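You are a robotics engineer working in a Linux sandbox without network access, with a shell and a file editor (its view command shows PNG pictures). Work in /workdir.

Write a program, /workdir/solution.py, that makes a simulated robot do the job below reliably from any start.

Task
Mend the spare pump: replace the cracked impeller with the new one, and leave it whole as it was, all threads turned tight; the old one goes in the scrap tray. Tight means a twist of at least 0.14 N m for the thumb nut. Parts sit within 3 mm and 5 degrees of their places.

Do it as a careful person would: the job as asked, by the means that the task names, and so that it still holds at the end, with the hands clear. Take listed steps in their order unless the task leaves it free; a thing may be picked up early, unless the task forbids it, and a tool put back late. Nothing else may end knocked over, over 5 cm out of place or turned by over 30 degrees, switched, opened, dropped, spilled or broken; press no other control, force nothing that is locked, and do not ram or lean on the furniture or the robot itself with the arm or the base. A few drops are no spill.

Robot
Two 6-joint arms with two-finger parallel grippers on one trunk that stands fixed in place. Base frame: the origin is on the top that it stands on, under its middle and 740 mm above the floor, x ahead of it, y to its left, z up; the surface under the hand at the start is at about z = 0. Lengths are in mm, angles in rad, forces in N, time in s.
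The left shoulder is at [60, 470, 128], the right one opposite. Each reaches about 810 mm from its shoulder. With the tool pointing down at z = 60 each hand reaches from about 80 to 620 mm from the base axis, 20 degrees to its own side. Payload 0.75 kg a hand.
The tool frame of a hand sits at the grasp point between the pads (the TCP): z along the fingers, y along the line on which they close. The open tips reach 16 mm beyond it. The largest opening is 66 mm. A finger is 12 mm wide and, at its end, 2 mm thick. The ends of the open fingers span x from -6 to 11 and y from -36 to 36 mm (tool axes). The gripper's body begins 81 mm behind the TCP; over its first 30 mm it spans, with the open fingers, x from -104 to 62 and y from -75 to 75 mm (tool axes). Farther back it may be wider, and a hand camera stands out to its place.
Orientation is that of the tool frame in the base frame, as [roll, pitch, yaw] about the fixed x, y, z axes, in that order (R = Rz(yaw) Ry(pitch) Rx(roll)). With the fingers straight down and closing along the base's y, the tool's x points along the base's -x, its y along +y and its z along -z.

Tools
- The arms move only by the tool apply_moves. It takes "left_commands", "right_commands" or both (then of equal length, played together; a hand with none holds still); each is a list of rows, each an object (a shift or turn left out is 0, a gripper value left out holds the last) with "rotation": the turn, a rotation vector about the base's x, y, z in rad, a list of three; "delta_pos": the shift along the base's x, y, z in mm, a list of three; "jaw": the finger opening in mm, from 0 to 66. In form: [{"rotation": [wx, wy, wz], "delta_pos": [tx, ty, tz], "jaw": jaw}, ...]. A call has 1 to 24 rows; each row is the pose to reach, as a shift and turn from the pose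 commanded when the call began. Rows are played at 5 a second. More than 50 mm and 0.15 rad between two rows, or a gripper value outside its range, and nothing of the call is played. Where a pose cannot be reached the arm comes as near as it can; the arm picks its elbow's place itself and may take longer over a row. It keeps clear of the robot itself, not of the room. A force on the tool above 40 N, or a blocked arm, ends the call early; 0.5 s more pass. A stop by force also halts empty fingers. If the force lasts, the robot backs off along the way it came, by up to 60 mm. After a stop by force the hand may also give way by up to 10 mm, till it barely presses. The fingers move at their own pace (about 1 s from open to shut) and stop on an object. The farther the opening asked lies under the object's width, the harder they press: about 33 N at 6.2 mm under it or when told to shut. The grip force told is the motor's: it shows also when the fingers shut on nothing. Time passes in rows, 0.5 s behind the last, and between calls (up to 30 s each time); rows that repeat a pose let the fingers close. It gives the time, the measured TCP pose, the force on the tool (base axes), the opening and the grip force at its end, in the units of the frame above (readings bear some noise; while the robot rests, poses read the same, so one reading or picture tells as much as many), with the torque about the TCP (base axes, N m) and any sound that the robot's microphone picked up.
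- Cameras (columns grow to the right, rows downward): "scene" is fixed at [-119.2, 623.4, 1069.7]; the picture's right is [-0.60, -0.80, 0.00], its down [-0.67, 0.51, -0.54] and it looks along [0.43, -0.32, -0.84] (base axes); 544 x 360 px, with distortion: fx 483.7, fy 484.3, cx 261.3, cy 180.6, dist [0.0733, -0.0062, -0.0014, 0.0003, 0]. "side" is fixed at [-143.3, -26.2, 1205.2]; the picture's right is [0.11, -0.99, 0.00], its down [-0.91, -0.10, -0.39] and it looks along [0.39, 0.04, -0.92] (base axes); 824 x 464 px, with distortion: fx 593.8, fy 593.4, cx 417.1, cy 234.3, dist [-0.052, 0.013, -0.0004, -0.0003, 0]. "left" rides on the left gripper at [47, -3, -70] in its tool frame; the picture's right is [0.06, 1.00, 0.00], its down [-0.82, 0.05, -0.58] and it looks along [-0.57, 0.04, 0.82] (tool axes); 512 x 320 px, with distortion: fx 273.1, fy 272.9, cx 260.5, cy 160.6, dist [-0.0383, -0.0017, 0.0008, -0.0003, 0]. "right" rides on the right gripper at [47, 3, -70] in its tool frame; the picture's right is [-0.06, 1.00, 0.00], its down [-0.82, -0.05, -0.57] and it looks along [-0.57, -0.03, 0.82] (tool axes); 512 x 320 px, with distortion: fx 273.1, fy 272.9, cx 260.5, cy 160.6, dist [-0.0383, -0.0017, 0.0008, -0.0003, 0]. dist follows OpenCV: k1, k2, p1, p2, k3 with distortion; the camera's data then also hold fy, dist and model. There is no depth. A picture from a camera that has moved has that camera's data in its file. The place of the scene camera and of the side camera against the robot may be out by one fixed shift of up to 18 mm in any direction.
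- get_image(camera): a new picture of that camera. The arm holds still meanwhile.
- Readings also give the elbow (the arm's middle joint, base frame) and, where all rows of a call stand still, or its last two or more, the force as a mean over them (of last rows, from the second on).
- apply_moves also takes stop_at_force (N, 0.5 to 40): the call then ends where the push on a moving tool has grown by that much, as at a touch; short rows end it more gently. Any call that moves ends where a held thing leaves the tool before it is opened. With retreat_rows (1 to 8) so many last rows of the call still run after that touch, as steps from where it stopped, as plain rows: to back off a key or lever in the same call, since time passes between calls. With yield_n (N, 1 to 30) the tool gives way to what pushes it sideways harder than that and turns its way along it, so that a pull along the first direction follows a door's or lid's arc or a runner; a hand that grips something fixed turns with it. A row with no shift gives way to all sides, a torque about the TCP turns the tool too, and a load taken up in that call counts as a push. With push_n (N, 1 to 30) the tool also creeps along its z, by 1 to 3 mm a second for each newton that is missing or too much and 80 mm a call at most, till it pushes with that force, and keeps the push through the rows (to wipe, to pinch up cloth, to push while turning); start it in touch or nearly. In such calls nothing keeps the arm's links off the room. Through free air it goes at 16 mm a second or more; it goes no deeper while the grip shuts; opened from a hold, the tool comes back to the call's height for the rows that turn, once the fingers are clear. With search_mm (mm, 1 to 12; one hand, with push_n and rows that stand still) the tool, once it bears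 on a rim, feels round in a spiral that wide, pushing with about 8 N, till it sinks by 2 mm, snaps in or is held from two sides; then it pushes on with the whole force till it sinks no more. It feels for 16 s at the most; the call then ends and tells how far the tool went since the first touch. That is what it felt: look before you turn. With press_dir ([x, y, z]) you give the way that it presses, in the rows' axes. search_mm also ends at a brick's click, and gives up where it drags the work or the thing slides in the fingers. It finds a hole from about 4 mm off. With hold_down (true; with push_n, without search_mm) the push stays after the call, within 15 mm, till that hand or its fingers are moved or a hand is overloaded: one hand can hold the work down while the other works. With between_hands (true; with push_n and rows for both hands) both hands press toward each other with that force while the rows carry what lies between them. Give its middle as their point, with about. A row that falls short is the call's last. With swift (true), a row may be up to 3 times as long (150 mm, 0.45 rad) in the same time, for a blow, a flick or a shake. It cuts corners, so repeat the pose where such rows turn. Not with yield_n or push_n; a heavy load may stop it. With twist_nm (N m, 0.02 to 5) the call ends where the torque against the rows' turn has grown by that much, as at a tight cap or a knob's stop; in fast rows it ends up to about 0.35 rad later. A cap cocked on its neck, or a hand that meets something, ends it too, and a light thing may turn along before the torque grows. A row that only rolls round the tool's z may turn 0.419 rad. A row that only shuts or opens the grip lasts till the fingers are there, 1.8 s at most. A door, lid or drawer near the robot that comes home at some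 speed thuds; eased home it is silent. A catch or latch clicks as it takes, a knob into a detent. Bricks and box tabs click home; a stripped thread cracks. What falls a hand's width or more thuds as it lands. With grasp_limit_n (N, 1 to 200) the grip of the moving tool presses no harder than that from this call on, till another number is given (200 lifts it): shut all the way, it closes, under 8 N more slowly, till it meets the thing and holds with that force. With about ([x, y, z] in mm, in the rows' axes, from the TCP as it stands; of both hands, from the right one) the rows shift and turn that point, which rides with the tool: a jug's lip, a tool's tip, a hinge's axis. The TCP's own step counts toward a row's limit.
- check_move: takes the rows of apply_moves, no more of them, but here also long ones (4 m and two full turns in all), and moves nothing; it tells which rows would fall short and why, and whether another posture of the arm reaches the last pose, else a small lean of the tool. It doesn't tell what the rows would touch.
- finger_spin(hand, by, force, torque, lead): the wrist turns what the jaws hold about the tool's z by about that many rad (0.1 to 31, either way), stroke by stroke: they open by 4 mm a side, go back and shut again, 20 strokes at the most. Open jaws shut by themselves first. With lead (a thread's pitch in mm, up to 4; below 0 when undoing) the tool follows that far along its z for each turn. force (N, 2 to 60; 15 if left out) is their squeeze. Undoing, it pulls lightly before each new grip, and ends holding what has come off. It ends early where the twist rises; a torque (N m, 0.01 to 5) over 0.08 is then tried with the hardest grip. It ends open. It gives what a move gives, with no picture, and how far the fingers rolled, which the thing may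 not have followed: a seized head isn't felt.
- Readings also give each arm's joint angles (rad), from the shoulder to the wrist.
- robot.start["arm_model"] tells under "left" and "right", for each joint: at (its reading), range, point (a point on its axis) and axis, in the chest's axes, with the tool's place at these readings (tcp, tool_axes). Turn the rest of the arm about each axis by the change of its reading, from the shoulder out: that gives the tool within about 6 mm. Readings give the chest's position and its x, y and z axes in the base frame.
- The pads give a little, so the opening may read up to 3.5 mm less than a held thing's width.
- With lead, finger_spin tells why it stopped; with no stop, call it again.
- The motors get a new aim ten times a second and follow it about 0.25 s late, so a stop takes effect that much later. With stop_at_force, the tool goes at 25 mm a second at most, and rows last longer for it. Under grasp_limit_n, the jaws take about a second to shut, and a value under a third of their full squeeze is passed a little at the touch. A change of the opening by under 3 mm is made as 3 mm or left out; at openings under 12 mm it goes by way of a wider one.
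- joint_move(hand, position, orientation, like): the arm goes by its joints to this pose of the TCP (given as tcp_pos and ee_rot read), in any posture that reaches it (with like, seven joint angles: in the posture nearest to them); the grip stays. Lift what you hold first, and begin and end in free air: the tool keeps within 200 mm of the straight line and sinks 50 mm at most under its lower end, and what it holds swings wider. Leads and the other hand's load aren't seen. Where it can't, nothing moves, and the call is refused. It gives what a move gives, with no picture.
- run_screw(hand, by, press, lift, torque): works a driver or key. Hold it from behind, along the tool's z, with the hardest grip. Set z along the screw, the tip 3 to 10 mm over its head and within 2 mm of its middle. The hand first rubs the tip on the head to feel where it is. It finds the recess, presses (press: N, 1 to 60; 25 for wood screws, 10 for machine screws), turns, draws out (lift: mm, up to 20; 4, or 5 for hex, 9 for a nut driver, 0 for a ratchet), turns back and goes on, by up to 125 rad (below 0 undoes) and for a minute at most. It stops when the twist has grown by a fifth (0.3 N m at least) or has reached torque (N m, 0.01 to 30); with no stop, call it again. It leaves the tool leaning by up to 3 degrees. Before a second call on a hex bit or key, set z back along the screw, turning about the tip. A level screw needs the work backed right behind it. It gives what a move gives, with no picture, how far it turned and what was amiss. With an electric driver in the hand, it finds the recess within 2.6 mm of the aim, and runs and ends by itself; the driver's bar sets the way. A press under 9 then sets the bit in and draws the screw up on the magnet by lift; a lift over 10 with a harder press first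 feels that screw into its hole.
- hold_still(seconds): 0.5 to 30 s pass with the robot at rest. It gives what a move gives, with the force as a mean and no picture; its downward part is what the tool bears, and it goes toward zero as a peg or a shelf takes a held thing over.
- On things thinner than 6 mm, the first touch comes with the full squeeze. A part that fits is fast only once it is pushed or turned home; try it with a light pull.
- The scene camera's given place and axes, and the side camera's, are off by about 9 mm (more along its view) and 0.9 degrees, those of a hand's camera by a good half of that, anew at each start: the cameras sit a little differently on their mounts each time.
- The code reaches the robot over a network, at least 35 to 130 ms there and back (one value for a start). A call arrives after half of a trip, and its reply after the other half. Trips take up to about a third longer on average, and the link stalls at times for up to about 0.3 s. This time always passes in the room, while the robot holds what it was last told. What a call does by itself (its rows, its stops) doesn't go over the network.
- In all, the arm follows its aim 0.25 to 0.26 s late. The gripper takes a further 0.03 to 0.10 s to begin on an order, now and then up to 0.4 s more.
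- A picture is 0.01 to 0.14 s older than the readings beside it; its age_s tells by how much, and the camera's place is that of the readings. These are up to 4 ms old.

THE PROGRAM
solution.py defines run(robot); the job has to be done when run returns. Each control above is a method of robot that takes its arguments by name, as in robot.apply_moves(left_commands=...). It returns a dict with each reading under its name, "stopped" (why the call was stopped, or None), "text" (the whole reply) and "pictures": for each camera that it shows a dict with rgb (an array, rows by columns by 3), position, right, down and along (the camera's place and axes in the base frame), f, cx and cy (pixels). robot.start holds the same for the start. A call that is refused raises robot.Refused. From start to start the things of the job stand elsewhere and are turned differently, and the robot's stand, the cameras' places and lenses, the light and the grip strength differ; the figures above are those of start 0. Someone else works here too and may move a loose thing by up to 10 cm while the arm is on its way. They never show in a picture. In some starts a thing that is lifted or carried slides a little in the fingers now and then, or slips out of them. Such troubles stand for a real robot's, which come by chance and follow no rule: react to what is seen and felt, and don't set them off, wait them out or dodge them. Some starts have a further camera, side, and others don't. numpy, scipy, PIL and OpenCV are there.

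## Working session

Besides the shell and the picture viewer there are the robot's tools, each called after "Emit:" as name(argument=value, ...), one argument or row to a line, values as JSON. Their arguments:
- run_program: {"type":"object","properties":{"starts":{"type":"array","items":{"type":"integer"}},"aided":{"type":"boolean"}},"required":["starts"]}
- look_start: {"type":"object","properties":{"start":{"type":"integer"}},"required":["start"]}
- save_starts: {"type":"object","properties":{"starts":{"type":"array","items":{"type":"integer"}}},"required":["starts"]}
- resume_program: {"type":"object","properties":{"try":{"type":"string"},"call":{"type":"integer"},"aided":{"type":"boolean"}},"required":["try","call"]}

Start 0 reads:
time: 0.0
left_tcp_pos: [339.2, 393.3, 301.8]
left_ee_rot: [-3.141, -0.012, -3.141]
left_force: [0.1, -0.2, -0.3]
left_ft_torque: [0.03, -0.03, -0.01]
left_opening: 66.0
left_grip_force: 0.0
left_joint angles: [0.265, -0.197, 0.0, 1.541, 0.003, 1.81, 0.267]
left_elbow: [60.0, 469.9, 434.0]
right_tcp_pos: [300.5, -469.9, 324.8]
right_ee_rot: [-3.14, -0.012, 3.14]
right_force: [-1.2, 0.0, -0.7]
right_ft_torque: [0.0, 0.0, 0.0]
right_opening: 66.0
right_grip_force: 0.1
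right_joint angles: [0.002, -0.333, 0.0, 1.587, -0.002, 1.901, 0.002]
right_elbow: [17.9, -470.1, 430.8]
chest position: [-0.0, -0.1, 127.9]
chest axes: [[1.0, 0.0, 0.0], [0.0, 1.0, 0.0], [0.0, 0.0, 1.0]]
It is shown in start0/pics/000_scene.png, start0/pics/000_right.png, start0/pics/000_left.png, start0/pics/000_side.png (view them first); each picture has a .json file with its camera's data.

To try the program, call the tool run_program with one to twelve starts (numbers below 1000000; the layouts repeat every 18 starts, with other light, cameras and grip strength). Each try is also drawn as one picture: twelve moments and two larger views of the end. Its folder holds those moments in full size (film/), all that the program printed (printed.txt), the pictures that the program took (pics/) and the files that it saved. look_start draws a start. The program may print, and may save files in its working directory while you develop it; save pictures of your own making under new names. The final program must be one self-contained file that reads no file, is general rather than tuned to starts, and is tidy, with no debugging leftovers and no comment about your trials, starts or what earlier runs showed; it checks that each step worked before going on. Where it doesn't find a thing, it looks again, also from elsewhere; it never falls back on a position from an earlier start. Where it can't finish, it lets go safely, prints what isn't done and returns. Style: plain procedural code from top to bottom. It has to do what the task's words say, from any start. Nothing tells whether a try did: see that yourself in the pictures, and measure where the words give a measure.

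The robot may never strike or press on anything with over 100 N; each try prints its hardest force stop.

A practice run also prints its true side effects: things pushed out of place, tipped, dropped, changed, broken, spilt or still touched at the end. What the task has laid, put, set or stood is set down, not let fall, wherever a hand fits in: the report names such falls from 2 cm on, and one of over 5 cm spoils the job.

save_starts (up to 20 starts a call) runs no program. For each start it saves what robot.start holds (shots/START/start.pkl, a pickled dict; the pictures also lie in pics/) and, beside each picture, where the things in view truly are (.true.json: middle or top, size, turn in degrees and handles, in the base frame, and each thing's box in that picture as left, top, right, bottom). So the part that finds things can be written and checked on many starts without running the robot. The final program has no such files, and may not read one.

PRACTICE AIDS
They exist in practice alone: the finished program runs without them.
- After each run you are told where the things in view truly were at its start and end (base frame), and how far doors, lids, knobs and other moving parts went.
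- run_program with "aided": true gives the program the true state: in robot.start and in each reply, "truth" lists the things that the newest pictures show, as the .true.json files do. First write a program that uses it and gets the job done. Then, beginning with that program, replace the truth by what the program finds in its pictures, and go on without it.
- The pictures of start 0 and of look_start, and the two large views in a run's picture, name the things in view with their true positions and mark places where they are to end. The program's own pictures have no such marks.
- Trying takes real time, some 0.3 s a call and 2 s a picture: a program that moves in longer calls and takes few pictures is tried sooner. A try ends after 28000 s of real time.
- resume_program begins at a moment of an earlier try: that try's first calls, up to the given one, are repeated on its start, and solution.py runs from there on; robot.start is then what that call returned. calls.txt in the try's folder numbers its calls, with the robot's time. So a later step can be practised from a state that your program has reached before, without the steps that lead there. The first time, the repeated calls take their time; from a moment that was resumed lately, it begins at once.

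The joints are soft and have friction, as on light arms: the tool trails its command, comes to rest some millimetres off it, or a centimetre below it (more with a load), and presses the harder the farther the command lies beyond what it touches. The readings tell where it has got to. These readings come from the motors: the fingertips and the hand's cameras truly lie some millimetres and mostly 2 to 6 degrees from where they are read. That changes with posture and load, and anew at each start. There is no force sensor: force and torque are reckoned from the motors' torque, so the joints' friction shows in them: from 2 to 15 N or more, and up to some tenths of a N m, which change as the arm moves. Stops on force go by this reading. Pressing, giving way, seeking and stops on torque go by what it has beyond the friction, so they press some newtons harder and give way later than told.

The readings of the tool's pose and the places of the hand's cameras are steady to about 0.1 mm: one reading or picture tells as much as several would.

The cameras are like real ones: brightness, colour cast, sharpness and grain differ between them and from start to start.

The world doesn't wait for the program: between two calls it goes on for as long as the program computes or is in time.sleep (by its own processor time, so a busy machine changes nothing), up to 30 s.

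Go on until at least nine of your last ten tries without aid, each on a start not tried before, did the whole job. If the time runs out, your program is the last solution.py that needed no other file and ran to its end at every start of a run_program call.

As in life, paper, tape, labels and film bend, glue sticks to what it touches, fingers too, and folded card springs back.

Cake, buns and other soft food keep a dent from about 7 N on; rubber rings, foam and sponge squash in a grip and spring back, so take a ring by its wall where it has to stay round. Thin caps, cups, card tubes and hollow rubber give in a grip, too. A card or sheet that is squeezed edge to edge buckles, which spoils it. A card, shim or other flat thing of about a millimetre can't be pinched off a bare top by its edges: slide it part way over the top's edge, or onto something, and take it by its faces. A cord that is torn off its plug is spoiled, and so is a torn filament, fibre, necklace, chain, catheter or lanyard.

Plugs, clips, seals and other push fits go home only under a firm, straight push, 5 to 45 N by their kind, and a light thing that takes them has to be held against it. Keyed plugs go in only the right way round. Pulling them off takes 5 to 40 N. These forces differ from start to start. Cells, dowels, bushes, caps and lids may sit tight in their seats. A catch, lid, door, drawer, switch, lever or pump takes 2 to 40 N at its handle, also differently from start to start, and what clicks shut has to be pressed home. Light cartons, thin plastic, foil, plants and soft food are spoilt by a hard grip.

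```bash
cd /workdir; ls -laR . | head -50; for f in start0/pics/*.json; do echo $f; cat $f; echo; done; nproc; free -g; python3 -c "import cv2, scipy, numpy; print(cv2.__version__, scipy.__version__, numpy.__version__)"
```

```text
.:
total 16
drwxr-xr-x  4 agent agent 4096 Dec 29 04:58 .
drwxr-xr-x 22 root  root  4096 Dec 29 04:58 ..
drwxr-xr-x  2 agent agent 4096 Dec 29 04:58 pics
drwxr-xr-x  3 agent agent 4096 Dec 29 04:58 start0

./pics:
total 8
drwxr-xr-x 2 agent agent 4096 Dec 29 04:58 .
drwxr-xr-x 4 agent agent 4096 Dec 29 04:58 ..

./start0:
total 12
drwxr-xr-x 3 agent agent 4096 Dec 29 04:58 .
drwxr-xr-x 4 agent agent 4096 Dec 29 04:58 ..
drwxr-xr-x 2 agent agent 4096 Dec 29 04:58 pics

./start0/pics:
total 1224
drwxr-xr-x 2 agent agent   4096 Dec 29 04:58 .
drwxr-xr-x 3 agent agent   4096 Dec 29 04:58 ..
-rw-r--r-- 1 agent agent    274 Jan  1  1970 000_left.json
-rw-r--r-- 1 agent agent 242158 Jan  1  1970 000_left.png
-rw-r--r-- 1 agent agent    276 Jan  1  1970 000_right.json
-rw-r--r-- 1 agent agent 156847 Jan  1  1970 000_right.png
-rw-r--r-- 1 agent agent    277 Jan  1  1970 000_scene.json
-rw-r--r-- 1 agent agent 321619 Jan  1  1970 000_scene.png
-rw-r--r-- 1 agent agent    272 Jan  1  1970 000_side.json
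-rw-r--r-- 1 agent agent 498597 Jan  1  1970 000_side.png
start0/pics/000_left.json
{"position": [292.0, 390.2, 371.5], "right": [-0.061, 0.9981, 0.0025], "down": [0.8241, 0.0489, 0.5644], "along": [0.5632, 0.0364, -0.8255], "f": 273.1, "cx": 260.5, "cy": 160.6, "fy": 272.9, "dist": [-0.0383, -0.0017, 0.0008, -0.0003, 0], "model": "radial", "age_s": 0.043}
start0/pics/000_right.json
{"position": [254.6, -466.6, 395.6], "right": [0.0601, 0.9982, -0.0018], "down": [0.8246, -0.0486, 0.5637], "along": [0.5626, -0.0354, -0.826], "f": 273.1, "cx": 260.5, "cy": 160.6, "fy": 272.9, "dist": [-0.0383, -0.0017, 0.0008, -0.0003, 0], "model": "radial", "age_s": 0.03}
start0/pics/000_scene.json
{"position": [-119.2, 623.4, 1069.7], "right": [-0.5995, -0.8004, 0.0], "down": [-0.6749, 0.5055, -0.5376], "along": [0.4303, -0.3223, -0.8432], "f": 483.7, "cx": 261.3, "cy": 180.6, "fy": 484.3, "dist": [0.0733, -0.0062, -0.0014, 0.0003, 0], "model": "radial", "age_s": 0.085}
start0/pics/000_side.json
{"position": [-143.3, -26.2, 1205.2], "right": [0.114, -0.9935, 0.0], "down": [-0.9137, -0.1048, -0.3926], "along": [0.39, 0.0447, -0.9197], "f": 593.8, "cx": 417.1, "cy": 234.3, "fy": 593.4, "dist": [-0.052, 0.013, -0.0004, -0.0003, 0], "model": "radial", "age_s": 0.076}
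2
               total        used        free      shared  buff/cache   available
Mem:               3           0           3           0           0           3
Swap:              0           0           0
4.12.0 1.16.1 2.3.5
```

View /workdir/start0/pics/000_scene.png

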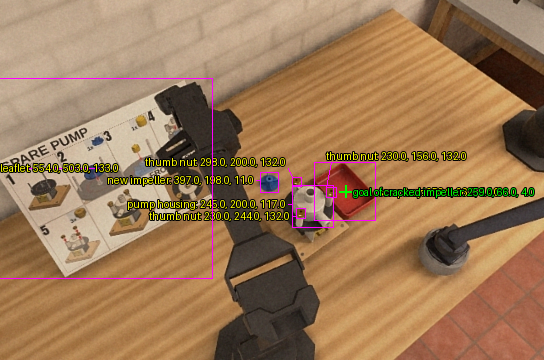

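View /workdir/start0/pics/000_side.png

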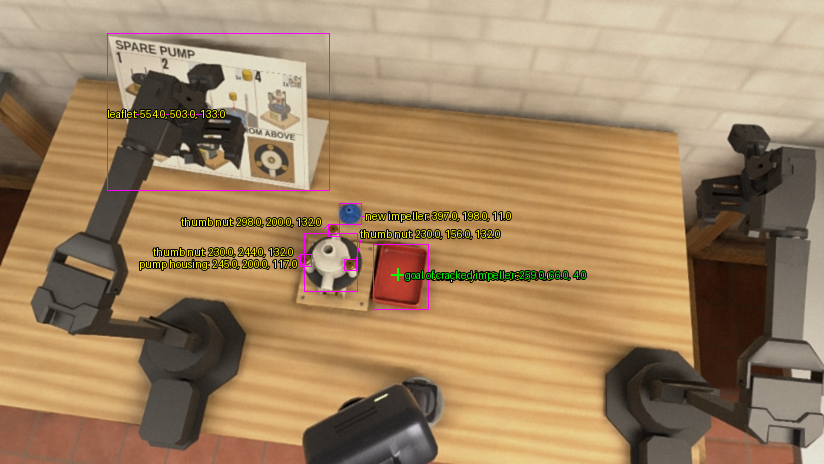

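View /workdir/start0/pics/000_left.png

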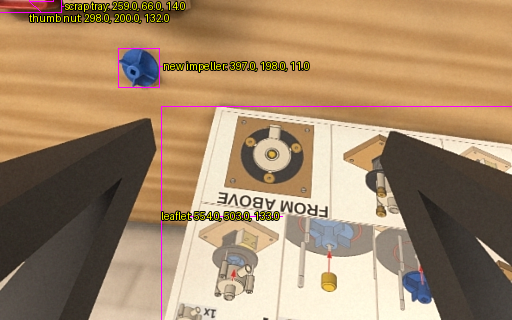

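View /workdir/start0/pics/000_right.png

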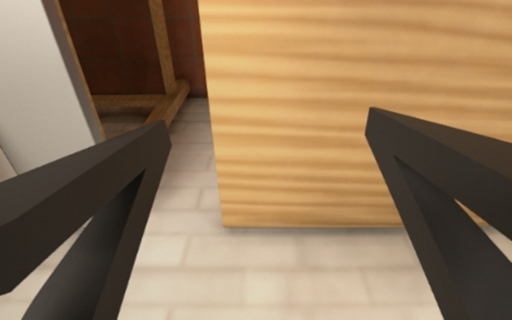

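Emit:
save_starts(
  starts=[0,1,2,3,4,5,6,7,8,9,10,11,12,13,14,15,16,17],
)

```text
shots/0: start.pkl, pics/000_scene.true.json, pics/000_right.true.json, pics/000_left.true.json, pics/000_side.true.json
shots/1: start.pkl, pics/000_scene.true.json, pics/000_right.true.json, pics/000_left.true.json, pics/000_side.true.json
shots/2: start.pkl, pics/000_scene.true.json, pics/000_right.true.json, pics/000_left.true.json, pics/000_side.true.json
shots/3: start.pkl, pics/000_scene.true.json, pics/000_right.true.json, pics/000_left.true.json, pics/000_side.true.json
shots/4: start.pkl, pics/000_scene.true.json, pics/000_right.true.json, pics/000_left.true.json, pics/000_side.true.json
shots/5: start.pkl, pics/000_scene.true.json, pics/000_right.true.json, pics/000_left.true.json, pics/000_side.true.json
shots/6: start.pkl, pics/000_scene.true.json, pics/000_right.true.json, pics/000_left.true.json, pics/000_side.true.json
shots/7: start.pkl, pics/000_scene.true.json, pics/000_right.true.json, pics/000_left.true.json, pics/000_side.true.json
shots/8: start.pkl, pics/000_scene.true.json, pics/000_right.true.json, pics/000_left.true.json, pics/000_side.true.json
shots/9: start.pkl, pics/000_scene.true.json, pics/000_right.true.json, pics/000_left.true.json, pics/000_side.true.json
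shots/10: start.pkl, pics/000_scene.true.json, pics/000_right.true.json, pics/000_left.true.json, pics/000_side.true.json
shots/11: start.pkl, pics/000_scene.true.json, pics/000_right.true.json, pics/000_left.true.json, pics/000_side.true.json
shots/12: start.pkl, pics/000_scene.true.json, pics/000_right.true.json, pics/000_left.true.json, pics/000_side.true.json
shots/13: start.pkl, pics/000_scene.true.json, pics/000_right.true.json, pics/000_left.true.json, pics/000_side.true.json
shots/14: start.pkl, pics/000_scene.true.json, pics/000_right.true.json, pics/000_left.true.json, pics/000_side.true.json
shots/15: start.pkl, pics/000_scene.true.json, pics/000_right.true.json, pics/000_left.true.json, pics/000_side.true.json
shots/16: start.pkl, pics/000_scene.true.json, pics/000_right.true.json, pics/000_left.true.json, pics/000_side.true.json
shots/17: start.pkl, pics/000_scene.true.json, pics/000_right.true.json, pics/000_left.true.json, pics/000_side.true.json
```

Emit:
look_start(
  start=1,
)

```text
time: 0.0
left_tcp_pos: [289.9, 301.8, 357.6]
left_ee_rot: [3.136, -0.011, 3.14]
left_force: [1.0, 0.6, 0.4]
left_ft_torque: [-0.01, 0.02, 0.04]
left_opening: 65.9
left_grip_force: 0.0
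left_joint angles: [0.632, -0.15, 0.0, 1.297, 0.002, 2.009, 0.628]
left_elbow: [71.1, 462.0, 433.9]
right_tcp_pos: [300.6, -470.2, 325.0]
right_ee_rot: [-3.14, -0.012, 3.14]
right_force: [-0.1, -0.6, -0.3]
right_ft_torque: [0.03, 0.02, 0.02]
right_opening: 65.9
right_grip_force: 0.1
right_joint angles: [0.002, -0.333, 0.0, 1.587, -0.002, 1.901, 0.0]
right_elbow: [18.0, -470.1, 431.1]
chest position: [0.1, -0.0, 128.0]
chest axes: [[1.0, 0.0, 0.0], [0.0, 1.0, 0.0], [0.0, 0.0, 1.0]]
pictures: runs/002_start1/pics/000_scene.png, runs/002_start1/pics/000_right.png, runs/002_start1/pics/000_left.png, runs/002_start1/pics/000_side.png
```

```bash
cd /workdir; ls shots/0 shots/0/pics; cat shots/0/pics/000_side.true.json; echo; cat shots/0/pics/000_left.true.json; echo; python3 -c "
import pickle
s=pickle.load(open('shots/0/start.pkl','rb'))
for k,v in s.items():
    if k=='pictures':
        for c,p in v.items(): print(c,{a:(b if a!='rgb' else b.shape) for a,b in p.items()})
    else: print(k,repr(v))
"
```

```text
shots/0:
pics
start.pkl

shots/0/pics:
000_left.json
000_left.png
000_left.true.json
000_right.json
000_right.png
000_right.true.json
000_scene.json
000_scene.png
000_scene.true.json
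000_side.json
000_side.png
000_side.true.json
{"time_s": 0.0, "things": [{"name": "new impeller", "centre": [397.0, 198.0, 11.0], "size": [50.0, 50.0, 22.0], "yaw": -115.0, "tilt": 0, "foot_top_z": [0.0, 22.0], "box": [339, 203, 361, 224]}, {"name": "pump housing", "centre": [245.0, 200.0, 117.0], "size": [103.0, 121.0, 68.0], "yaw": -90.0, "tilt": 0, "foot_top_z": [83.0, 151.0], "box": [304, 233, 357, 291]}, {"name": "thumb nut", "centre": [298.0, 200.0, 132.0], "size": [21.0, 21.0, 16.0], "yaw": -90.0, "tilt": 0, "foot_top_z": [124.0, 140.0], "box": [328, 224, 339, 236]}, {"name": "thumb nut", "centre": [230.0, 244.0, 132.0], "size": [21.0, 21.0, 16.0], "yaw": -90.0, "tilt": 0, "foot_top_z": [124.0, 140.0], "box": [300, 254, 311, 266]}, {"name": "thumb nut", "centre": [230.0, 156.0, 132.0], "size": [21.0, 21.0, 16.0], "yaw": -90.0, "tilt": 0, "foot_top_z": [124.0, 140.0], "box": [344, 259, 356, 270]}, {"name": "scrap", "top": [259.0, 66.0, 4.0], "size": [124.0, 94.0], "yaw": 178.0}, {"name": "leaflet", "centre": [554.0, 503.0, 133.0], "size": [420.0, 193.0, 265.0], "yaw": -94.0, "tilt": 0, "foot_top_z": [0.0, 265.0], "box": [107, 33, 329, 190]}, {"name": "scrap tray", "centre": [259.0, 66.0, 14.0], "size": [130.0, 100.0, 28.0], "yaw": 178.0, "tilt": 0, "foot_top_z": [0.0, 28.0], "box": [373, 244, 428, 309]}]}
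{"time_s": 0.0, "things": [{"name": "new impeller", "centre": [397.0, 198.0, 11.0], "size": [50.0, 50.0, 22.0], "yaw": -115.0, "tilt": 0, "foot_top_z": [0.0, 22.0], "box": [118, 48, 159, 87]}, {"name": "pump housing", "centre": [245.0, 200.0, 117.0], "size": [103.0, 121.0, 68.0], "yaw": -90.0, "tilt": 0, "foot_top_z": [83.0, 151.0]}, {"name": "thumb nut", "centre": [298.0, 200.0, 132.0], "size": [21.0, 21.0, 16.0], "yaw": -90.0, "tilt": 0, "foot_top_z": [124.0, 140.0], "box": [29, -5, 53, 1]}, {"name": "thumb nut", "centre": [230.0, 244.0, 132.0], "size": [21.0, 21.0, 16.0], "yaw": -90.0, "tilt": 0, "foot_top_z": [124.0, 140.0]}, {"name": "thumb nut", "centre": [230.0, 156.0, 132.0], "size": [21.0, 21.0, 16.0], "yaw": -90.0, "tilt": 0, "foot_top_z": [124.0, 140.0]}, {"name": "scrap", "top": [259.0, 66.0, 4.0], "size": [124.0, 94.0], "yaw": 178.0}, {"name": "leaflet", "centre": [554.0, 503.0, 133.0], "size": [420.0, 193.0, 265.0], "yaw": -94.0, "tilt": 0, "foot_top_z": [0.0, 265.0], "box": [161, 106, 526, 331]}, {"name": "scrap tray", "centre": [259.0, 66.0, 14.0], "size": [130.0, 100.0, 28.0], "yaw": 178.0, "tilt": 0, "foot_top_z": [0.0, 28.0], "box": [-2, -6, 61, 12]}]}
stopped None
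text 'time: 0.0\nleft_tcp_pos: [339.2, 393.3, 301.8]\nleft_ee_rot: [-3.141, -0.012, -3.141]\nleft_force: [0.1, -0.2, -0.3]\nleft_ft_torque: [0.03, -0.03, -0.01]\nleft_opening: 66.0\nleft_grip_force: 0.0\nleft_joint angles: [0.265, -0.197, 0.0, 1.541, 0.003, 1.81, 0.267]\nleft_elbow: [60.0, 469.9, 434.0]\nright_tcp_pos: [300.5, -469.9, 324.8]\nright_ee_rot: [-3.14, -0.012, 3.14]\nright_force: [-1.2, 0.0, -0.7]\nright_ft_torque: [0.0, 0.0, 0.0]\nright_opening: 66.0\nright_grip_force: 0.1\nright_joint angles: [0.002, -0.333, 0.0, 1.587, -0.002, 1.901, 0.002]\nright_elbow: [17.9, -470.1, 430.8]\nchest position: [-0.0, -0.1, 127.9]\nchest axes: [[1.0, 0.0, 0.0], [0.0, 1.0, 0.0], [0.0, 0.0, 1.0]]'
time 0.0
left_tcp_pos [339.2, 393.3, 301.8]
left_ee_rot [-3.141, -0.012, -3.141]
left_force [0.1, -0.2, -0.3]
left_ft_torque [0.03, -0.03, -0.01]
left_opening 66.0
left_grip_force 0.0
left_joint angles [0.265, -0.197, 0.0, 1.541, 0.003, 1.81, 0.267]
left_elbow [60.0, 469.9, 434.0]
right_tcp_pos [300.5, -469.9, 324.8]
right_ee_rot [-3.14, -0.012, 3.14]
right_force [-1.2, 0.0, -0.7]
right_ft_torque [0.0, 0.0, 0.0]
right_opening 66.0
right_grip_force 0.1
right_joint angles [0.002, -0.333, 0.0, 1.587, -0.002, 1.901, 0.002]
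right_elbow [17.9, -470.1, 430.8]
chest position [-0.0, -0.1, 127.9]
chest axes [[1.0, 0.0, 0.0], [0.0, 1.0, 0.0], [0.0, 0.0, 1.0]]
scene {'position': array([-119.2,  623.4, 1069.7]), 'right': array([-0.5995, -0.8004,  0.    ]), 'down': array([-0.6749,  0.5055, -0.5376]), 'along': array([ 0.4303, -0.3223, -0.8432]), 'f': 483.7, 'cx': 261.3, 'cy': 180.6, 'fy': 484.3, 'dist': array([ 0.0733, -0.0062, -0.0014,  0.0003,  0.    ]), 'model': 'radial', 'age_s': 0.085, 'rgb': (360, 544, 3)}
right {'position': array([ 254.6, -466.6,  395.6]), 'right': array([ 0.0601,  0.9982, -0.0018]), 'down': array([ 0.8246, -0.0486,  0.5637]), 'along': array([ 0.5626, -0.0354, -0.826 ]), 'f': 273.1, 'cx': 260.5, 'cy': 160.6, 'fy': 272.9, 'dist': array([-0.0383, -0.0017,  0.0008, -0.0003,  0.    ]), 'model': 'radial', 'age_s': 0.03, 'rgb': (320, 512, 3)}
left {'position': array([292. , 390.2, 371.5]), 'right': array([-0.061 ,  0.9981,  0.0025]), 'down': array([0.8241, 0.0489, 0.5644]), 'along': array([ 0.5632,  0.0364, -0.8255]), 'f': 273.1, 'cx': 260.5, 'cy': 160.6, 'fy': 272.9, 'dist': array([-0.0383, -0.0017,  0.0008, -0.0003,  0.    ]), 'model': 'radial', 'age_s': 0.043, 'rgb': (320, 512, 3)}
side {'position': array([-143.3,  -26.2, 1205.2]), 'right': array([ 0.114 , -0.9935,  0.    ]), 'down': array([-0.9137, -0.1048, -0.3926]), 'along': array([ 0.39  ,  0.0447, -0.9197]), 'f': 593.8, 'cx': 417.1, 'cy': 234.3, 'fy': 593.4, 'dist': array([-0.052 ,  0.013 , -0.0004, -0.0003,  0.    ]), 'model': 'radial', 'age_s': 0.076, 'rgb': (464, 824, 3)}
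arm_model {'left': {'at': [0.26616, -0.19705, 0.00017, 1.5406, 0.00297, 1.81078, 0.26634], 'range': [[-3.05433, 3.05433], [-1.81514, 1.22173], [0.0, 0.0], [0.03491, 3.10669], [-3.05433, 3.05433], [-1.8326, 2.19911], [-3.05433, 3.05433]], 'point': [[60.0, 470.0, -48.0], [60.0, 470.0, 0.0], [60.0, 470.0, 0.0], [59.7, 470.1, 305.9], [247.7, 418.8, 351.0], [341.7, 393.2, 373.5], [340.3, 393.3, 268.8]], 'axis': [[0.0, 0.0, -1.0], [0.263, 0.9648, 0.0], [0.0, 0.0, 0.0], [0.263, 0.9648, 0.0], [-0.94, 0.2562, -0.2254], [0.2636, 0.9646, -0.0028], [0.0129, -0.0006, 0.9999]], 'slides': [False, False, False, False, False, False, False], 'tcp': [339.2, 393.3, 173.8], 'tool_axes': [[-0.9999, -0.0003, 0.0121], [-0.0003, 1.0, 0.0006], [-0.0121, 0.0006, -0.9999]]}, 'right': {'at': [0.00244, -0.33318, 0.0, 1.5872, -0.00227, 1.90119, 0.00209], 'range': [[-3.05433, 3.05433], [-1.81514, 1.22173], [0.0, 0.0], [0.03491, 3.10669], [-3.05433, 3.05433], [-1.8326, 2.19911], [-3.05433, 3.05433]], 'point': [[60.0, -470.0, -48.0], [60.0, -470.0, 0.0], [60.0, -470.0, 0.0], [18.1, -470.1, 303.0], [208.2, -469.6, 365.3], [303.2, -469.4, 396.5], [301.8, -469.6, 291.7]], 'axis': [[0.0, 0.0, 1.0], [-0.0024, 1.0, 0.0], [0.0, 0.0, 0.0], [-0.0024, 1.0, 0.0], [0.9502, 0.0023, 0.3116], [-0.0017, 1.0, -0.0021], [-0.0135, -0.0022, -0.9999]], 'slides': [False, False, False, False, False, False, False], 'tcp': [300.6, -469.8, 196.8], 'tool_axes': [[-0.9999, 0.0013, 0.0127], [0.0012, 1.0, -0.0022], [-0.0127, -0.0022, -0.9999]]}}
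```

```bash
cd /workdir; python3 -c "
import pickle,json,glob
for i in range(18):
    s=pickle.load(open(f'shots/{i}/start.pkl','rb'))
    print(i,list(s['pictures']),s['left_tcp_pos'],s['right_tcp_pos'],s['pictures']['scene']['position'], s['pictures'].get('side',{}).get('position'))
    seen={}
    for f in glob.glob(f'shots/{i}/pics/*.true.json'):
        d=json.load(open(f))
        d=d if isinstance(d,list) else d.get('things',d)
        for t in d:
            seen[json.dumps({k:v for k,v in t.items() if k not in('box',)})]=1
    for k in seen: print('   ',k)
" | cut -c1-260 | head -80
```

```text
0 ['scene', 'right', 'left', 'side'] [339.2, 393.3, 301.8] [300.5, -469.9, 324.8] [-119.2  623.4 1069.7] [-143.3  -26.2 1205.2]
    {"name": "new impeller", "centre": [397.0, 198.0, 11.0], "size": [50.0, 50.0, 22.0], "yaw": -115.0, "tilt": 0, "foot_top_z": [0.0, 22.0]}
    {"name": "pump housing", "centre": [245.0, 200.0, 117.0], "size": [103.0, 121.0, 68.0], "yaw": -90.0, "tilt": 0, "foot_top_z": [83.0, 151.0]}
    {"name": "thumb nut", "centre": [298.0, 200.0, 132.0], "size": [21.0, 21.0, 16.0], "yaw": -90.0, "tilt": 0, "foot_top_z": [124.0, 140.0]}
    {"name": "thumb nut", "centre": [230.0, 244.0, 132.0], "size": [21.0, 21.0, 16.0], "yaw": -90.0, "tilt": 0, "foot_top_z": [124.0, 140.0]}
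    {"name": "thumb nut", "centre": [230.0, 156.0, 132.0], "size": [21.0, 21.0, 16.0], "yaw": -90.0, "tilt": 0, "foot_top_z": [124.0, 140.0]}
    {"name": "scrap", "top": [259.0, 66.0, 4.0], "size": [124.0, 94.0], "yaw": 178.0}
    {"name": "leaflet", "centre": [554.0, 503.0, 133.0], "size": [420.0, 193.0, 265.0], "yaw": -94.0, "tilt": 0, "foot_top_z": [0.0, 265.0]}
    {"name": "scrap tray", "centre": [259.0, 66.0, 14.0], "size": [130.0, 100.0, 28.0], "yaw": 178.0, "tilt": 0, "foot_top_z": [0.0, 28.0]}
1 ['scene', 'right', 'left', 'side'] [289.9, 301.8, 357.6] [300.6, -470.2, 325.0] [ 117.9  200.5 1275.8] [-310.3  916.3 1313.8]
    {"name": "new impeller", "centre": [278.0, 148.0, 11.0], "size": [50.0, 50.0, 22.0], "yaw": 79.0, "tilt": 0, "foot_top_z": [0.0, 22.0]}
    {"name": "pump housing", "centre": [145.0, 150.0, 117.0], "size": [103.0, 121.0, 68.0], "yaw": -90.0, "tilt": 0, "foot_top_z": [83.0, 151.0]}
    {"name": "shaft cap", "centre": [150.0, 150.0, 114.0], "size": [15.0, 15.0, 12.0], "yaw": -90.0, "tilt": 0, "foot_top_z": [108.0, 120.0]}
    {"name": "thumb nut", "centre": [198.0, 150.0, 132.0], "size": [21.0, 21.0, 16.0], "yaw": -90.0, "tilt": 0, "foot_top_z": [124.0, 140.0]}
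    {"name": "thumb nut", "centre": [130.0, 194.0, 132.0], "size": [21.0, 21.0, 16.0], "yaw": -90.0, "tilt": 0, "foot_top_z": [124.0, 140.0]}
    {"name": "thumb nut", "centre": [130.0, 106.0, 132.0], "size": [21.0, 21.0, 16.0], "yaw": -90.0, "tilt": 0, "foot_top_z": [124.0, 140.0]}
    {"name": "scrap", "top": [135.0, -70.0, 4.0], "size": [124.0, 94.0], "yaw": -90.0}
    {"name": "leaflet", "centre": [316.0, 569.0, 133.0], "size": [420.0, 193.0, 265.0], "yaw": -93.0, "tilt": 0, "foot_top_z": [0.0, 265.0]}
2 ['scene', 'right', 'left', 'side'] [341.8, 310.2, 301.0] [300.8, -469.8, 325.2] [-153.   717.3  980.8] [-132.3  -83.8 1226.5]
    {"name": "new impeller", "centre": [66.0, 134.0, 11.0], "size": [50.0, 50.0, 22.0], "yaw": 161.0, "tilt": 0, "foot_top_z": [0.0, 22.0]}
    {"name": "pump housing", "centre": [195.0, 100.0, 117.0], "size": [103.0, 121.0, 68.0], "yaw": -90.0, "tilt": 0, "foot_top_z": [83.0, 151.0]}
    {"name": "thumb nut", "centre": [248.0, 100.0, 132.0], "size": [21.0, 21.0, 16.0], "yaw": -90.0, "tilt": 0, "foot_top_z": [124.0, 140.0]}
    {"name": "thumb nut", "centre": [180.0, 144.0, 132.0], "size": [21.0, 21.0, 16.0], "yaw": -90.0, "tilt": 0, "foot_top_z": [124.0, 140.0]}
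    {"name": "thumb nut", "centre": [180.0, 56.0, 132.0], "size": [21.0, 21.0, 16.0], "yaw": -90.0, "tilt": 0, "foot_top_z": [124.0, 140.0]}
    {"name": "scrap", "top": [185.0, -120.0, 4.0], "size": [124.0, 94.0], "yaw": -90.0}
    {"name": "leaflet", "centre": [491.0, 420.0, 133.0], "size": [420.0, 193.0, 265.0], "yaw": -94.0, "tilt": 0, "foot_top_z": [0.0, 265.0]}
3 ['scene', 'right', 'left', 'side'] [270.9, 399.9, 302.2] [300.7, -469.5, 324.9] [ -90.3 1027.7  760.4] [-214.4  180.5 1218.8]
    {"name": "new impeller", "centre": [369.0, 162.0, 11.0], "size": [50.0, 50.0, 22.0], "yaw": -120.0, "tilt": 0, "foot_top_z": [0.0, 22.0]}
    {"name": "pump housing", "centre": [245.0, 200.0, 117.0], "size": [103.0, 121.0, 68.0], "yaw": -90.0, "tilt": 0, "foot_top_z": [83.0, 151.0]}
    {"name": "thumb nut", "centre": [298.0, 200.0, 132.0], "size": [21.0, 21.0, 16.0], "yaw": -90.0, "tilt": 0, "foot_top_z": [124.0, 140.0]}
    {"name": "thumb nut", "centre": [230.0, 244.0, 132.0], "size": [21.0, 21.0, 16.0], "yaw": -90.0, "tilt": 0, "foot_top_z": [124.0, 140.0]}
    {"name": "thumb nut", "centre": [230.0, 156.0, 132.0], "size": [21.0, 21.0, 16.0], "yaw": -90.0, "tilt": 0, "foot_top_z": [124.0, 140.0]}
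    {"name": "scrap", "top": [235.0, -20.0, 4.0], "size": [124.0, 94.0], "yaw": -90.0}
    {"name": "leaflet", "centre": [471.0, 595.0, 133.0], "size": [420.0, 193.0, 265.0], "yaw": -92.0, "tilt": 0, "foot_top_z": [0.0, 265.0]}
4 ['scene', 'right', 'left', 'side'] [345.4, 437.9, 301.7] [300.5, -469.4, 325.4] [-130.8 -511.6  989.1] [-169.8   82.7 1152.7]
    {"name": "new impeller", "centre": [284.0, 312.0, 11.0], "size": [50.0, 50.0, 22.0], "yaw": 168.0, "tilt": 0, "foot_top_z": [0.0, 22.0]}
    {"name": "pump housing", "centre": [245.0, 150.0, 117.0], "size": [103.0, 121.0, 68.0], "yaw": -90.0, "tilt": 0, "foot_top_z": [83.0, 151.0]}
    {"name": "thumb nut", "centre": [298.0, 150.0, 132.0], "size": [21.0, 21.0, 16.0], "yaw": -90.0, "tilt": 0, "foot_top_z": [124.0, 140.0]}
    {"name": "thumb nut", "centre": [230.0, 194.0, 132.0], "size": [21.0, 21.0, 16.0], "yaw": -90.0, "tilt": 0, "foot_top_z": [124.0, 140.0]}
    {"name": "thumb nut", "centre": [230.0, 106.0, 132.0], "size": [21.0, 21.0, 16.0], "yaw": -90.0, "tilt": 0, "foot_top_z": [124.0, 140.0]}
    {"name": "scrap", "top": [235.0, -70.0, 4.0], "size": [124.0, 94.0], "yaw": -90.0}
    {"name": "leaflet", "centre": [548.0, 417.0, 133.0], "size": [420.0, 193.0, 265.0], "yaw": -88.0, "tilt": 0, "foot_top_z": [0.0, 265.0]}
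5 ['scene', 'right', 'left', 'side'] [296.8, 348.5, 354.6] [300.7, -470.1, 324.9] [-550.7  559.4  781.3] [-110.  -260.8 1140.5]
    {"name": "new impeller", "centre": [82.0, 283.0, 11.0], "size": [50.0, 50.0, 22.0], "yaw": -67.0, "tilt": 0, "foot_top_z": [0.0, 22.0]}
    {"name": "pump housing", "centre": [145.0, 150.0, 117.0], "size": [103.0, 121.0, 68.0], "yaw": -90.0, "tilt": 0, "foot_top_z": [83.0, 151.0]}
    {"name": "thumb nut", "centre": [198.0, 150.0, 132.0], "size": [21.0, 21.0, 16.0], "yaw": -90.0, "tilt": 0, "foot_top_z": [124.0, 140.0]}
    {"name": "thumb nut", "centre": [130.0, 194.0, 132.0], "size": [21.0, 21.0, 16.0], "yaw": -90.0, "tilt": 0, "foot_top_z": [124.0, 140.0]}
    {"name": "thumb nut", "centre": [130.0, 106.0, 132.0], "size": [21.0, 21.0, 16.0], "yaw": -90.0, "tilt": 0, "foot_top_z": [124.0, 140.0]}
    {"name": "scrap", "top": [289.0, 147.0, 4.0], "size": [124.0, 94.0], "yaw": -80.0}
    {"name": "leaflet", "centre": [392.0, 472.0, 133.0], "size": [420.0, 193.0, 265.0], "yaw": -71.0, "tilt": 0, "foot_top_z": [0.0, 265.0]}
    {"name": "scrap tray", "centre": [289.0, 147.0, 14.0], "size": [130.0, 100.0, 28.0], "yaw": -80.0, "tilt": 0, "foot_top_z": [0.0, 28.0]}
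6 ['scene', 'right', 'left', 'side'] [317.2, 403.0, 302.1] [300.6, -469.6, 325.2] [-154.2 -520.8  992.7] [-168.7  247.1 1154. ]
    {"name": "new impeller", "centre": [318.0, 285.0, 11.0], "size": [50.0, 50.0, 22.0], "yaw": -131.0, "tilt": 0, "foot_top_z": [0.0, 22.0]}
    {"name": "pump housing", "centre": [195.0, 100.0, 117.0], "size": [103.0, 121.0, 68.0], "yaw": -90.0, "tilt": 0, "foot_top_z": [83.0, 151.0]}
    {"name": "thumb nut", "centre": [248.0, 100.0, 132.0], "size": [21.0, 21.0, 16.0], "yaw": -90.0, "tilt": 0, "foot_top_z": [124.0, 140.0]}
    {"name": "thumb nut", "centre": [180.0, 144.0, 132.0], "size": [21.0, 21.0, 16.0], "yaw": -90.0, "tilt": 0, "foot_top_z": [124.0, 140.0]}
    {"name": "thumb nut", "centre": [180.0, 56.0, 132.0], "size": [21.0, 21.0, 16.0], "yaw": -90.0, "tilt": 0, "foot_top_z": [124.0, 140.0]}
    {"name": "scrap", "top": [185.0, -120.0, 4.0], "size": [124.0, 94.0], "yaw": -90.0}
    {"name": "leaflet", "centre": [508.0, 426.0, 133.0], "size": [420.0, 193.0, 265.0], "yaw": -87.0, "tilt": 0, "foot_top_z": [0.0, 265.0]}
7 ['scene', 'right', 'left', 'side'] [293.0, 344.2, 302.0] [300.5, -469.8, 325.1] [ -57.8 -670.3  935.2] [-274.    85.1 1170.9]
    {"name": "new impeller", "centre": [65.0, 297.0, 11.0], "size": [50.0, 50.0, 22.0], "yaw": -132.0, "tilt": 0, "foot_top_z": [0.0, 22.0]}
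    {"name": "pump housing", "centre": [245.0, 150.0, 117.0], "size": [103.0, 121.0, 68.0], "yaw": -90.0, "tilt": 0, "foot_top_z": [83.0, 151.0]}
    {"name": "thumb nut", "centre": [298.0, 150.0, 132.0], "size": [21.0, 21.0, 16.0], "yaw": -90.0, "tilt": 0, "foot_top_z": [124.0, 140.0]}
    {"name": "thumb nut", "centre": [230.0, 194.0, 132.0], "size": [21.0, 21.0, 16.0], "yaw": -90.0, "tilt": 0, "foot_top_z": [124.0, 140.0]}
    {"name": "thumb nut", "centre": [230.0, 106.0, 132.0], "size": [21.0, 21.0, 16.0], "yaw": -90.0, "tilt": 0, "foot_top_z": [124.0, 140.0]}
    {"name": "scrap", "top": [235.0, -70.0, 4.0], "size": [124.0, 94.0], "yaw": -90.0}
    {"name": "leaflet", "centre": [502.0, 441.0, 133.0], "size": [420.0, 193.0, 265.0], "yaw": -82.0, "tilt": 0, "foot_top_z": [0.0, 265.0]}
8 ['scene', 'right', 'left', 'side'] [316.1, 316.7, 331.9] [300.8, -469.9, 325.1] [-257.6 -453.5  966.9] [  21.8   67.6 1168.2]
    {"name": "new impeller", "centre": [225.0, 276.0, 11.0], "size": [50.0, 50.0, 22.0], "yaw": 4.0, "tilt": 0, "foot_top_z": [0.0, 22.0]}
    {"name": "pump housing", "centre": [195.0, 100.0, 117.0], "size": [103.0, 121.0, 68.0], "yaw": -90.0, "tilt": 0, "foot_top_z": [83.0, 151.0]}
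    {"name": "shaft cap", "centre": [200.0, 100.0, 114.0], "size": [15.0, 15.0, 12.0], "yaw": -90.0, "tilt": 0, "foot_top_z": [108.0, 120.0]}
    {"name": "thumb nut", "centre": [248.0, 100.0, 132.0], "size": [21.0, 21.0, 16.0], "yaw": -90.0, "tilt": 0, "foot_top_z": [124.0, 140.0]}
    {"name": "thumb nut", "centre": [180.0, 144.0, 132.0], "size": [21.0, 21.0, 16.0], "yaw": -90.0, "tilt": 0, "foot_top_z": [124.0, 140.0]}
    {"name": "thumb nut", "centre": [180.0, 56.0, 132.0], "size": [21.0, 21.0, 16.0], "yaw": -90.0, "tilt": 0, "foot_top_z": [124.0, 140.0]}
    {"name": "scrap", "top": [185.0, -120.0, 4.0], "size": [124.0, 94.0], "yaw": -90.0}
    {"name": "leaflet", "centre": [397.0, 334.0, 133.0], "size": [420.0, 193.0, 265.0], "yaw": -90.0, "tilt": 0, "foot_top_z": [0.0, 265.0]}
9 ['scene', 'right', 'left', 'side'] [308.2, 172.2, 300.7] [280.3, -67.6, 300.0] [-270.8 -674.8 1006.1] [-134.9   21.3 1033.6]
    {"name": "new impeller", "centre": [345.0, 28.0, 11.0], "size": [50.0, 50.0, 22.0], "yaw": 47.0, "tilt": 0, "foot_top_z": [0.0, 22.0]}
    {"name": "pump housing", "centre": [195.0, 50.0, 117.0], "size": [103.0, 121.0, 68.0], "yaw": -90.0, "tilt": 0, "foot_top_z": [83.0, 151.0]}
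    {"name": "thumb nut", "centre": [248.0, 50.0, 132.0], "size": [21.0, 21.0, 16.0], "yaw": -90.0, "tilt": 0, "foot_top_z": [124.0, 140.0]}
```

```bash
cd /workdir; mkdir -p tools view; cat > tools/sheet.py <<'E'
import pickle,cv2,numpy as np,sys
def sheet(ims,cols,w):
    out=[]
    for im in ims:
        h=int(im.shape[0]*w/im.shape[1]); out.append(cv2.resize(im,(w,h),interpolation=cv2.INTER_AREA if w<im.shape[1] else cv2.INTER_CUBIC))
    H=max(o.shape[0] for o in out)
    out=[np.pad(o,((0,H-o.shape[0]),(0,0),(0,0))) for o in out]
    while len(out)%cols: out.append(np.zeros_like(out[0]))
    return np.vstack([np.hstack(out[i:i+cols]) for i in range(0,len(out),cols)])
E
python3 - <<'E'
import sys; sys.path.insert(0,'tools')
from sheet import *
import json,glob
for cam in ['scene','left']:
    ims=[]
    for i in range(18):
        s=pickle.load(open(f'shots/{i}/start.pkl','rb'))
        im=s['pictures'][cam]['rgb'][:,:,::-1].copy()
        cv2.putText(im,str(i),(5,25),0,0.9,(0,255,0),2)
        ims.append(im)
    cv2.imwrite(f'view/{cam}_a.png',sheet(ims[:9],3,544))
    cv2.imwrite(f'view/{cam}_b.png',sheet(ims[9:],3,544))
for i in range(18):
    s=pickle.load(open(f'shots/{i}/start.pkl','rb'))
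    seen={}
    for f in glob.glob(f'shots/{i}/pics/*.true.json'):
        for t in json.load(open(f))['things']:
            seen[t['name']+str(t.get('centre',t.get('top')))]=t
    print(i,list(s['pictures'])[3:],s['left_tcp_pos'],s['right_tcp_pos'])
    print('    ',[(t['name'],t.get('centre',t.get('top'))[:2],t['yaw']) for t in seen.values() if t['name'] not in('thumb nut','shaft cap')])
E
```

```text
0 ['side'] [339.2, 393.3, 301.8] [300.5, -469.9, 324.8]
     [('new impeller', [397.0, 198.0], -115.0), ('pump housing', [245.0, 200.0], -90.0), ('scrap', [259.0, 66.0], 178.0), ('leaflet', [554.0, 503.0], -94.0), ('scrap tray', [259.0, 66.0], 178.0)]
1 ['side'] [289.9, 301.8, 357.6] [300.6, -470.2, 325.0]
     [('new impeller', [278.0, 148.0], 79.0), ('pump housing', [145.0, 150.0], -90.0), ('scrap', [135.0, -70.0], -90.0), ('leaflet', [316.0, 569.0], -93.0)]
2 ['side'] [341.8, 310.2, 301.0] [300.8, -469.8, 325.2]
     [('new impeller', [66.0, 134.0], 161.0), ('pump housing', [195.0, 100.0], -90.0), ('scrap', [185.0, -120.0], -90.0), ('leaflet', [491.0, 420.0], -94.0)]
3 ['side'] [270.9, 399.9, 302.2] [300.7, -469.5, 324.9]
     [('new impeller', [369.0, 162.0], -120.0), ('pump housing', [245.0, 200.0], -90.0), ('scrap', [235.0, -20.0], -90.0), ('leaflet', [471.0, 595.0], -92.0)]
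4 ['side'] [345.4, 437.9, 301.7] [300.5, -469.4, 325.4]
     [('new impeller', [284.0, 312.0], 168.0), ('pump housing', [245.0, 150.0], -90.0), ('scrap', [235.0, -70.0], -90.0), ('leaflet', [548.0, 417.0], -88.0)]
5 ['side'] [296.8, 348.5, 354.6] [300.7, -470.1, 324.9]
     [('new impeller', [82.0, 283.0], -67.0), ('pump housing', [145.0, 150.0], -90.0), ('scrap', [289.0, 147.0], -80.0), ('leaflet', [392.0, 472.0], -71.0), ('scrap tray', [289.0, 147.0], -80.0)]
6 ['side'] [317.2, 403.0, 302.1] [300.6, -469.6, 325.2]
     [('new impeller', [318.0, 285.0], -131.0), ('pump housing', [195.0, 100.0], -90.0), ('scrap', [185.0, -120.0], -90.0), ('leaflet', [508.0, 426.0], -87.0)]
7 ['side'] [293.0, 344.2, 302.0] [300.5, -469.8, 325.1]
     [('new impeller', [65.0, 297.0], -132.0), ('pump housing', [245.0, 150.0], -90.0), ('scrap', [235.0, -70.0], -90.0), ('leaflet', [502.0, 441.0], -82.0)]
8 ['side'] [316.1, 316.7, 331.9] [300.8, -469.9, 325.1]
     [('new impeller', [225.0, 276.0], 4.0), ('pump housing', [195.0, 100.0], -90.0), ('scrap', [185.0, -120.0], -90.0), ('leaflet', [397.0, 334.0], -90.0)]
9 ['side'] [308.2, 172.2, 300.7] [280.3, -67.6, 300.0]
     [('new impeller', [345.0, 28.0], 47.0), ('pump housing', [195.0, 50.0], -90.0), ('scrap', [185.0, -170.0], -90.0), ('scrap tray', [185.0, -170.0], -90.0), ('leaflet', [419.0, 428.0], -82.0)]
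10 ['side'] [273.0, 349.8, 301.5] [300.7, -469.3, 325.2]
     [('new impeller', [315.0, 383.0], -133.0), ('pump housing', [245.0, 150.0], -90.0), ('scrap', [235.0, -70.0], -90.0), ('leaflet', [542.0, 437.0], -83.0)]
11 ['side'] [389.4, 436.4, 301.4] [300.6, -469.7, 325.4]
     [('new impeller', [270.0, 343.0], -110.0), ('pump housing', [245.0, 200.0], -90.0), ('scrap', [235.0, -20.0], -90.0), ('leaflet', [528.0, 390.0], -98.0)]
12 ['side'] [280.9, 310.8, 363.7] [301.1, -470.1, 325.2]
     [('new impeller', [155.0, 324.0], 166.0), ('pump housing', [145.0, 150.0], -90.0), ('scrap', [135.0, -70.0], -90.0), ('leaflet', [418.0, 410.0], -81.0)]
13 ['side'] [251.7, 374.8, 331.9] [300.8, -469.9, 325.0]
     [('new impeller', [10.0, 244.0], 152.0), ('pump housing', [145.0, 150.0], -90.0), ('scrap', [135.0, -70.0], -90.0), ('leaflet', [387.0, 385.0], -77.0)]
14 ['side'] [302.1, 183.3, 300.4] [274.8, -86.3, 300.1]
     [('new impeller', [305.0, 16.0], -29.0), ('pump housing', [145.0, 50.0], -90.0), ('scrap', [135.0, -170.0], -90.0), ('leaflet', [390.0, 364.0], -96.0), ('scrap tray', [135.0, -170.0], -90.0)]
15 ['side'] [338.4, 410.9, 301.5] [300.7, -469.9, 325.5]
     [('new impeller', [181.0, 302.0], -145.0), ('pump housing', [145.0, 150.0], -90.0), ('scrap', [135.0, -70.0], -90.0), ('leaflet', [417.0, 418.0], -93.0)]
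16 ['side'] [258.9, 128.0, 300.5] [275.7, -86.7, 300.0]
     [('new impeller', [122.0, 274.0], -85.0), ('pump housing', [145.0, 0.0], -90.0), ('scrap', [135.0, -220.0], -90.0), ('leaflet', [433.0, 344.0], -98.0), ('scrap tray', [135.0, -220.0], -90.0)]
17 ['side'] [352.3, 426.7, 323.4] [300.8, -470.2, 325.3]
     [('new impeller', [153.0, 279.0], -108.0), ('pump housing', [145.0, 150.0], -90.0), ('scrap', [135.0, -70.0], -90.0), ('leaflet', [385.0, 322.0], -95.0)]
```

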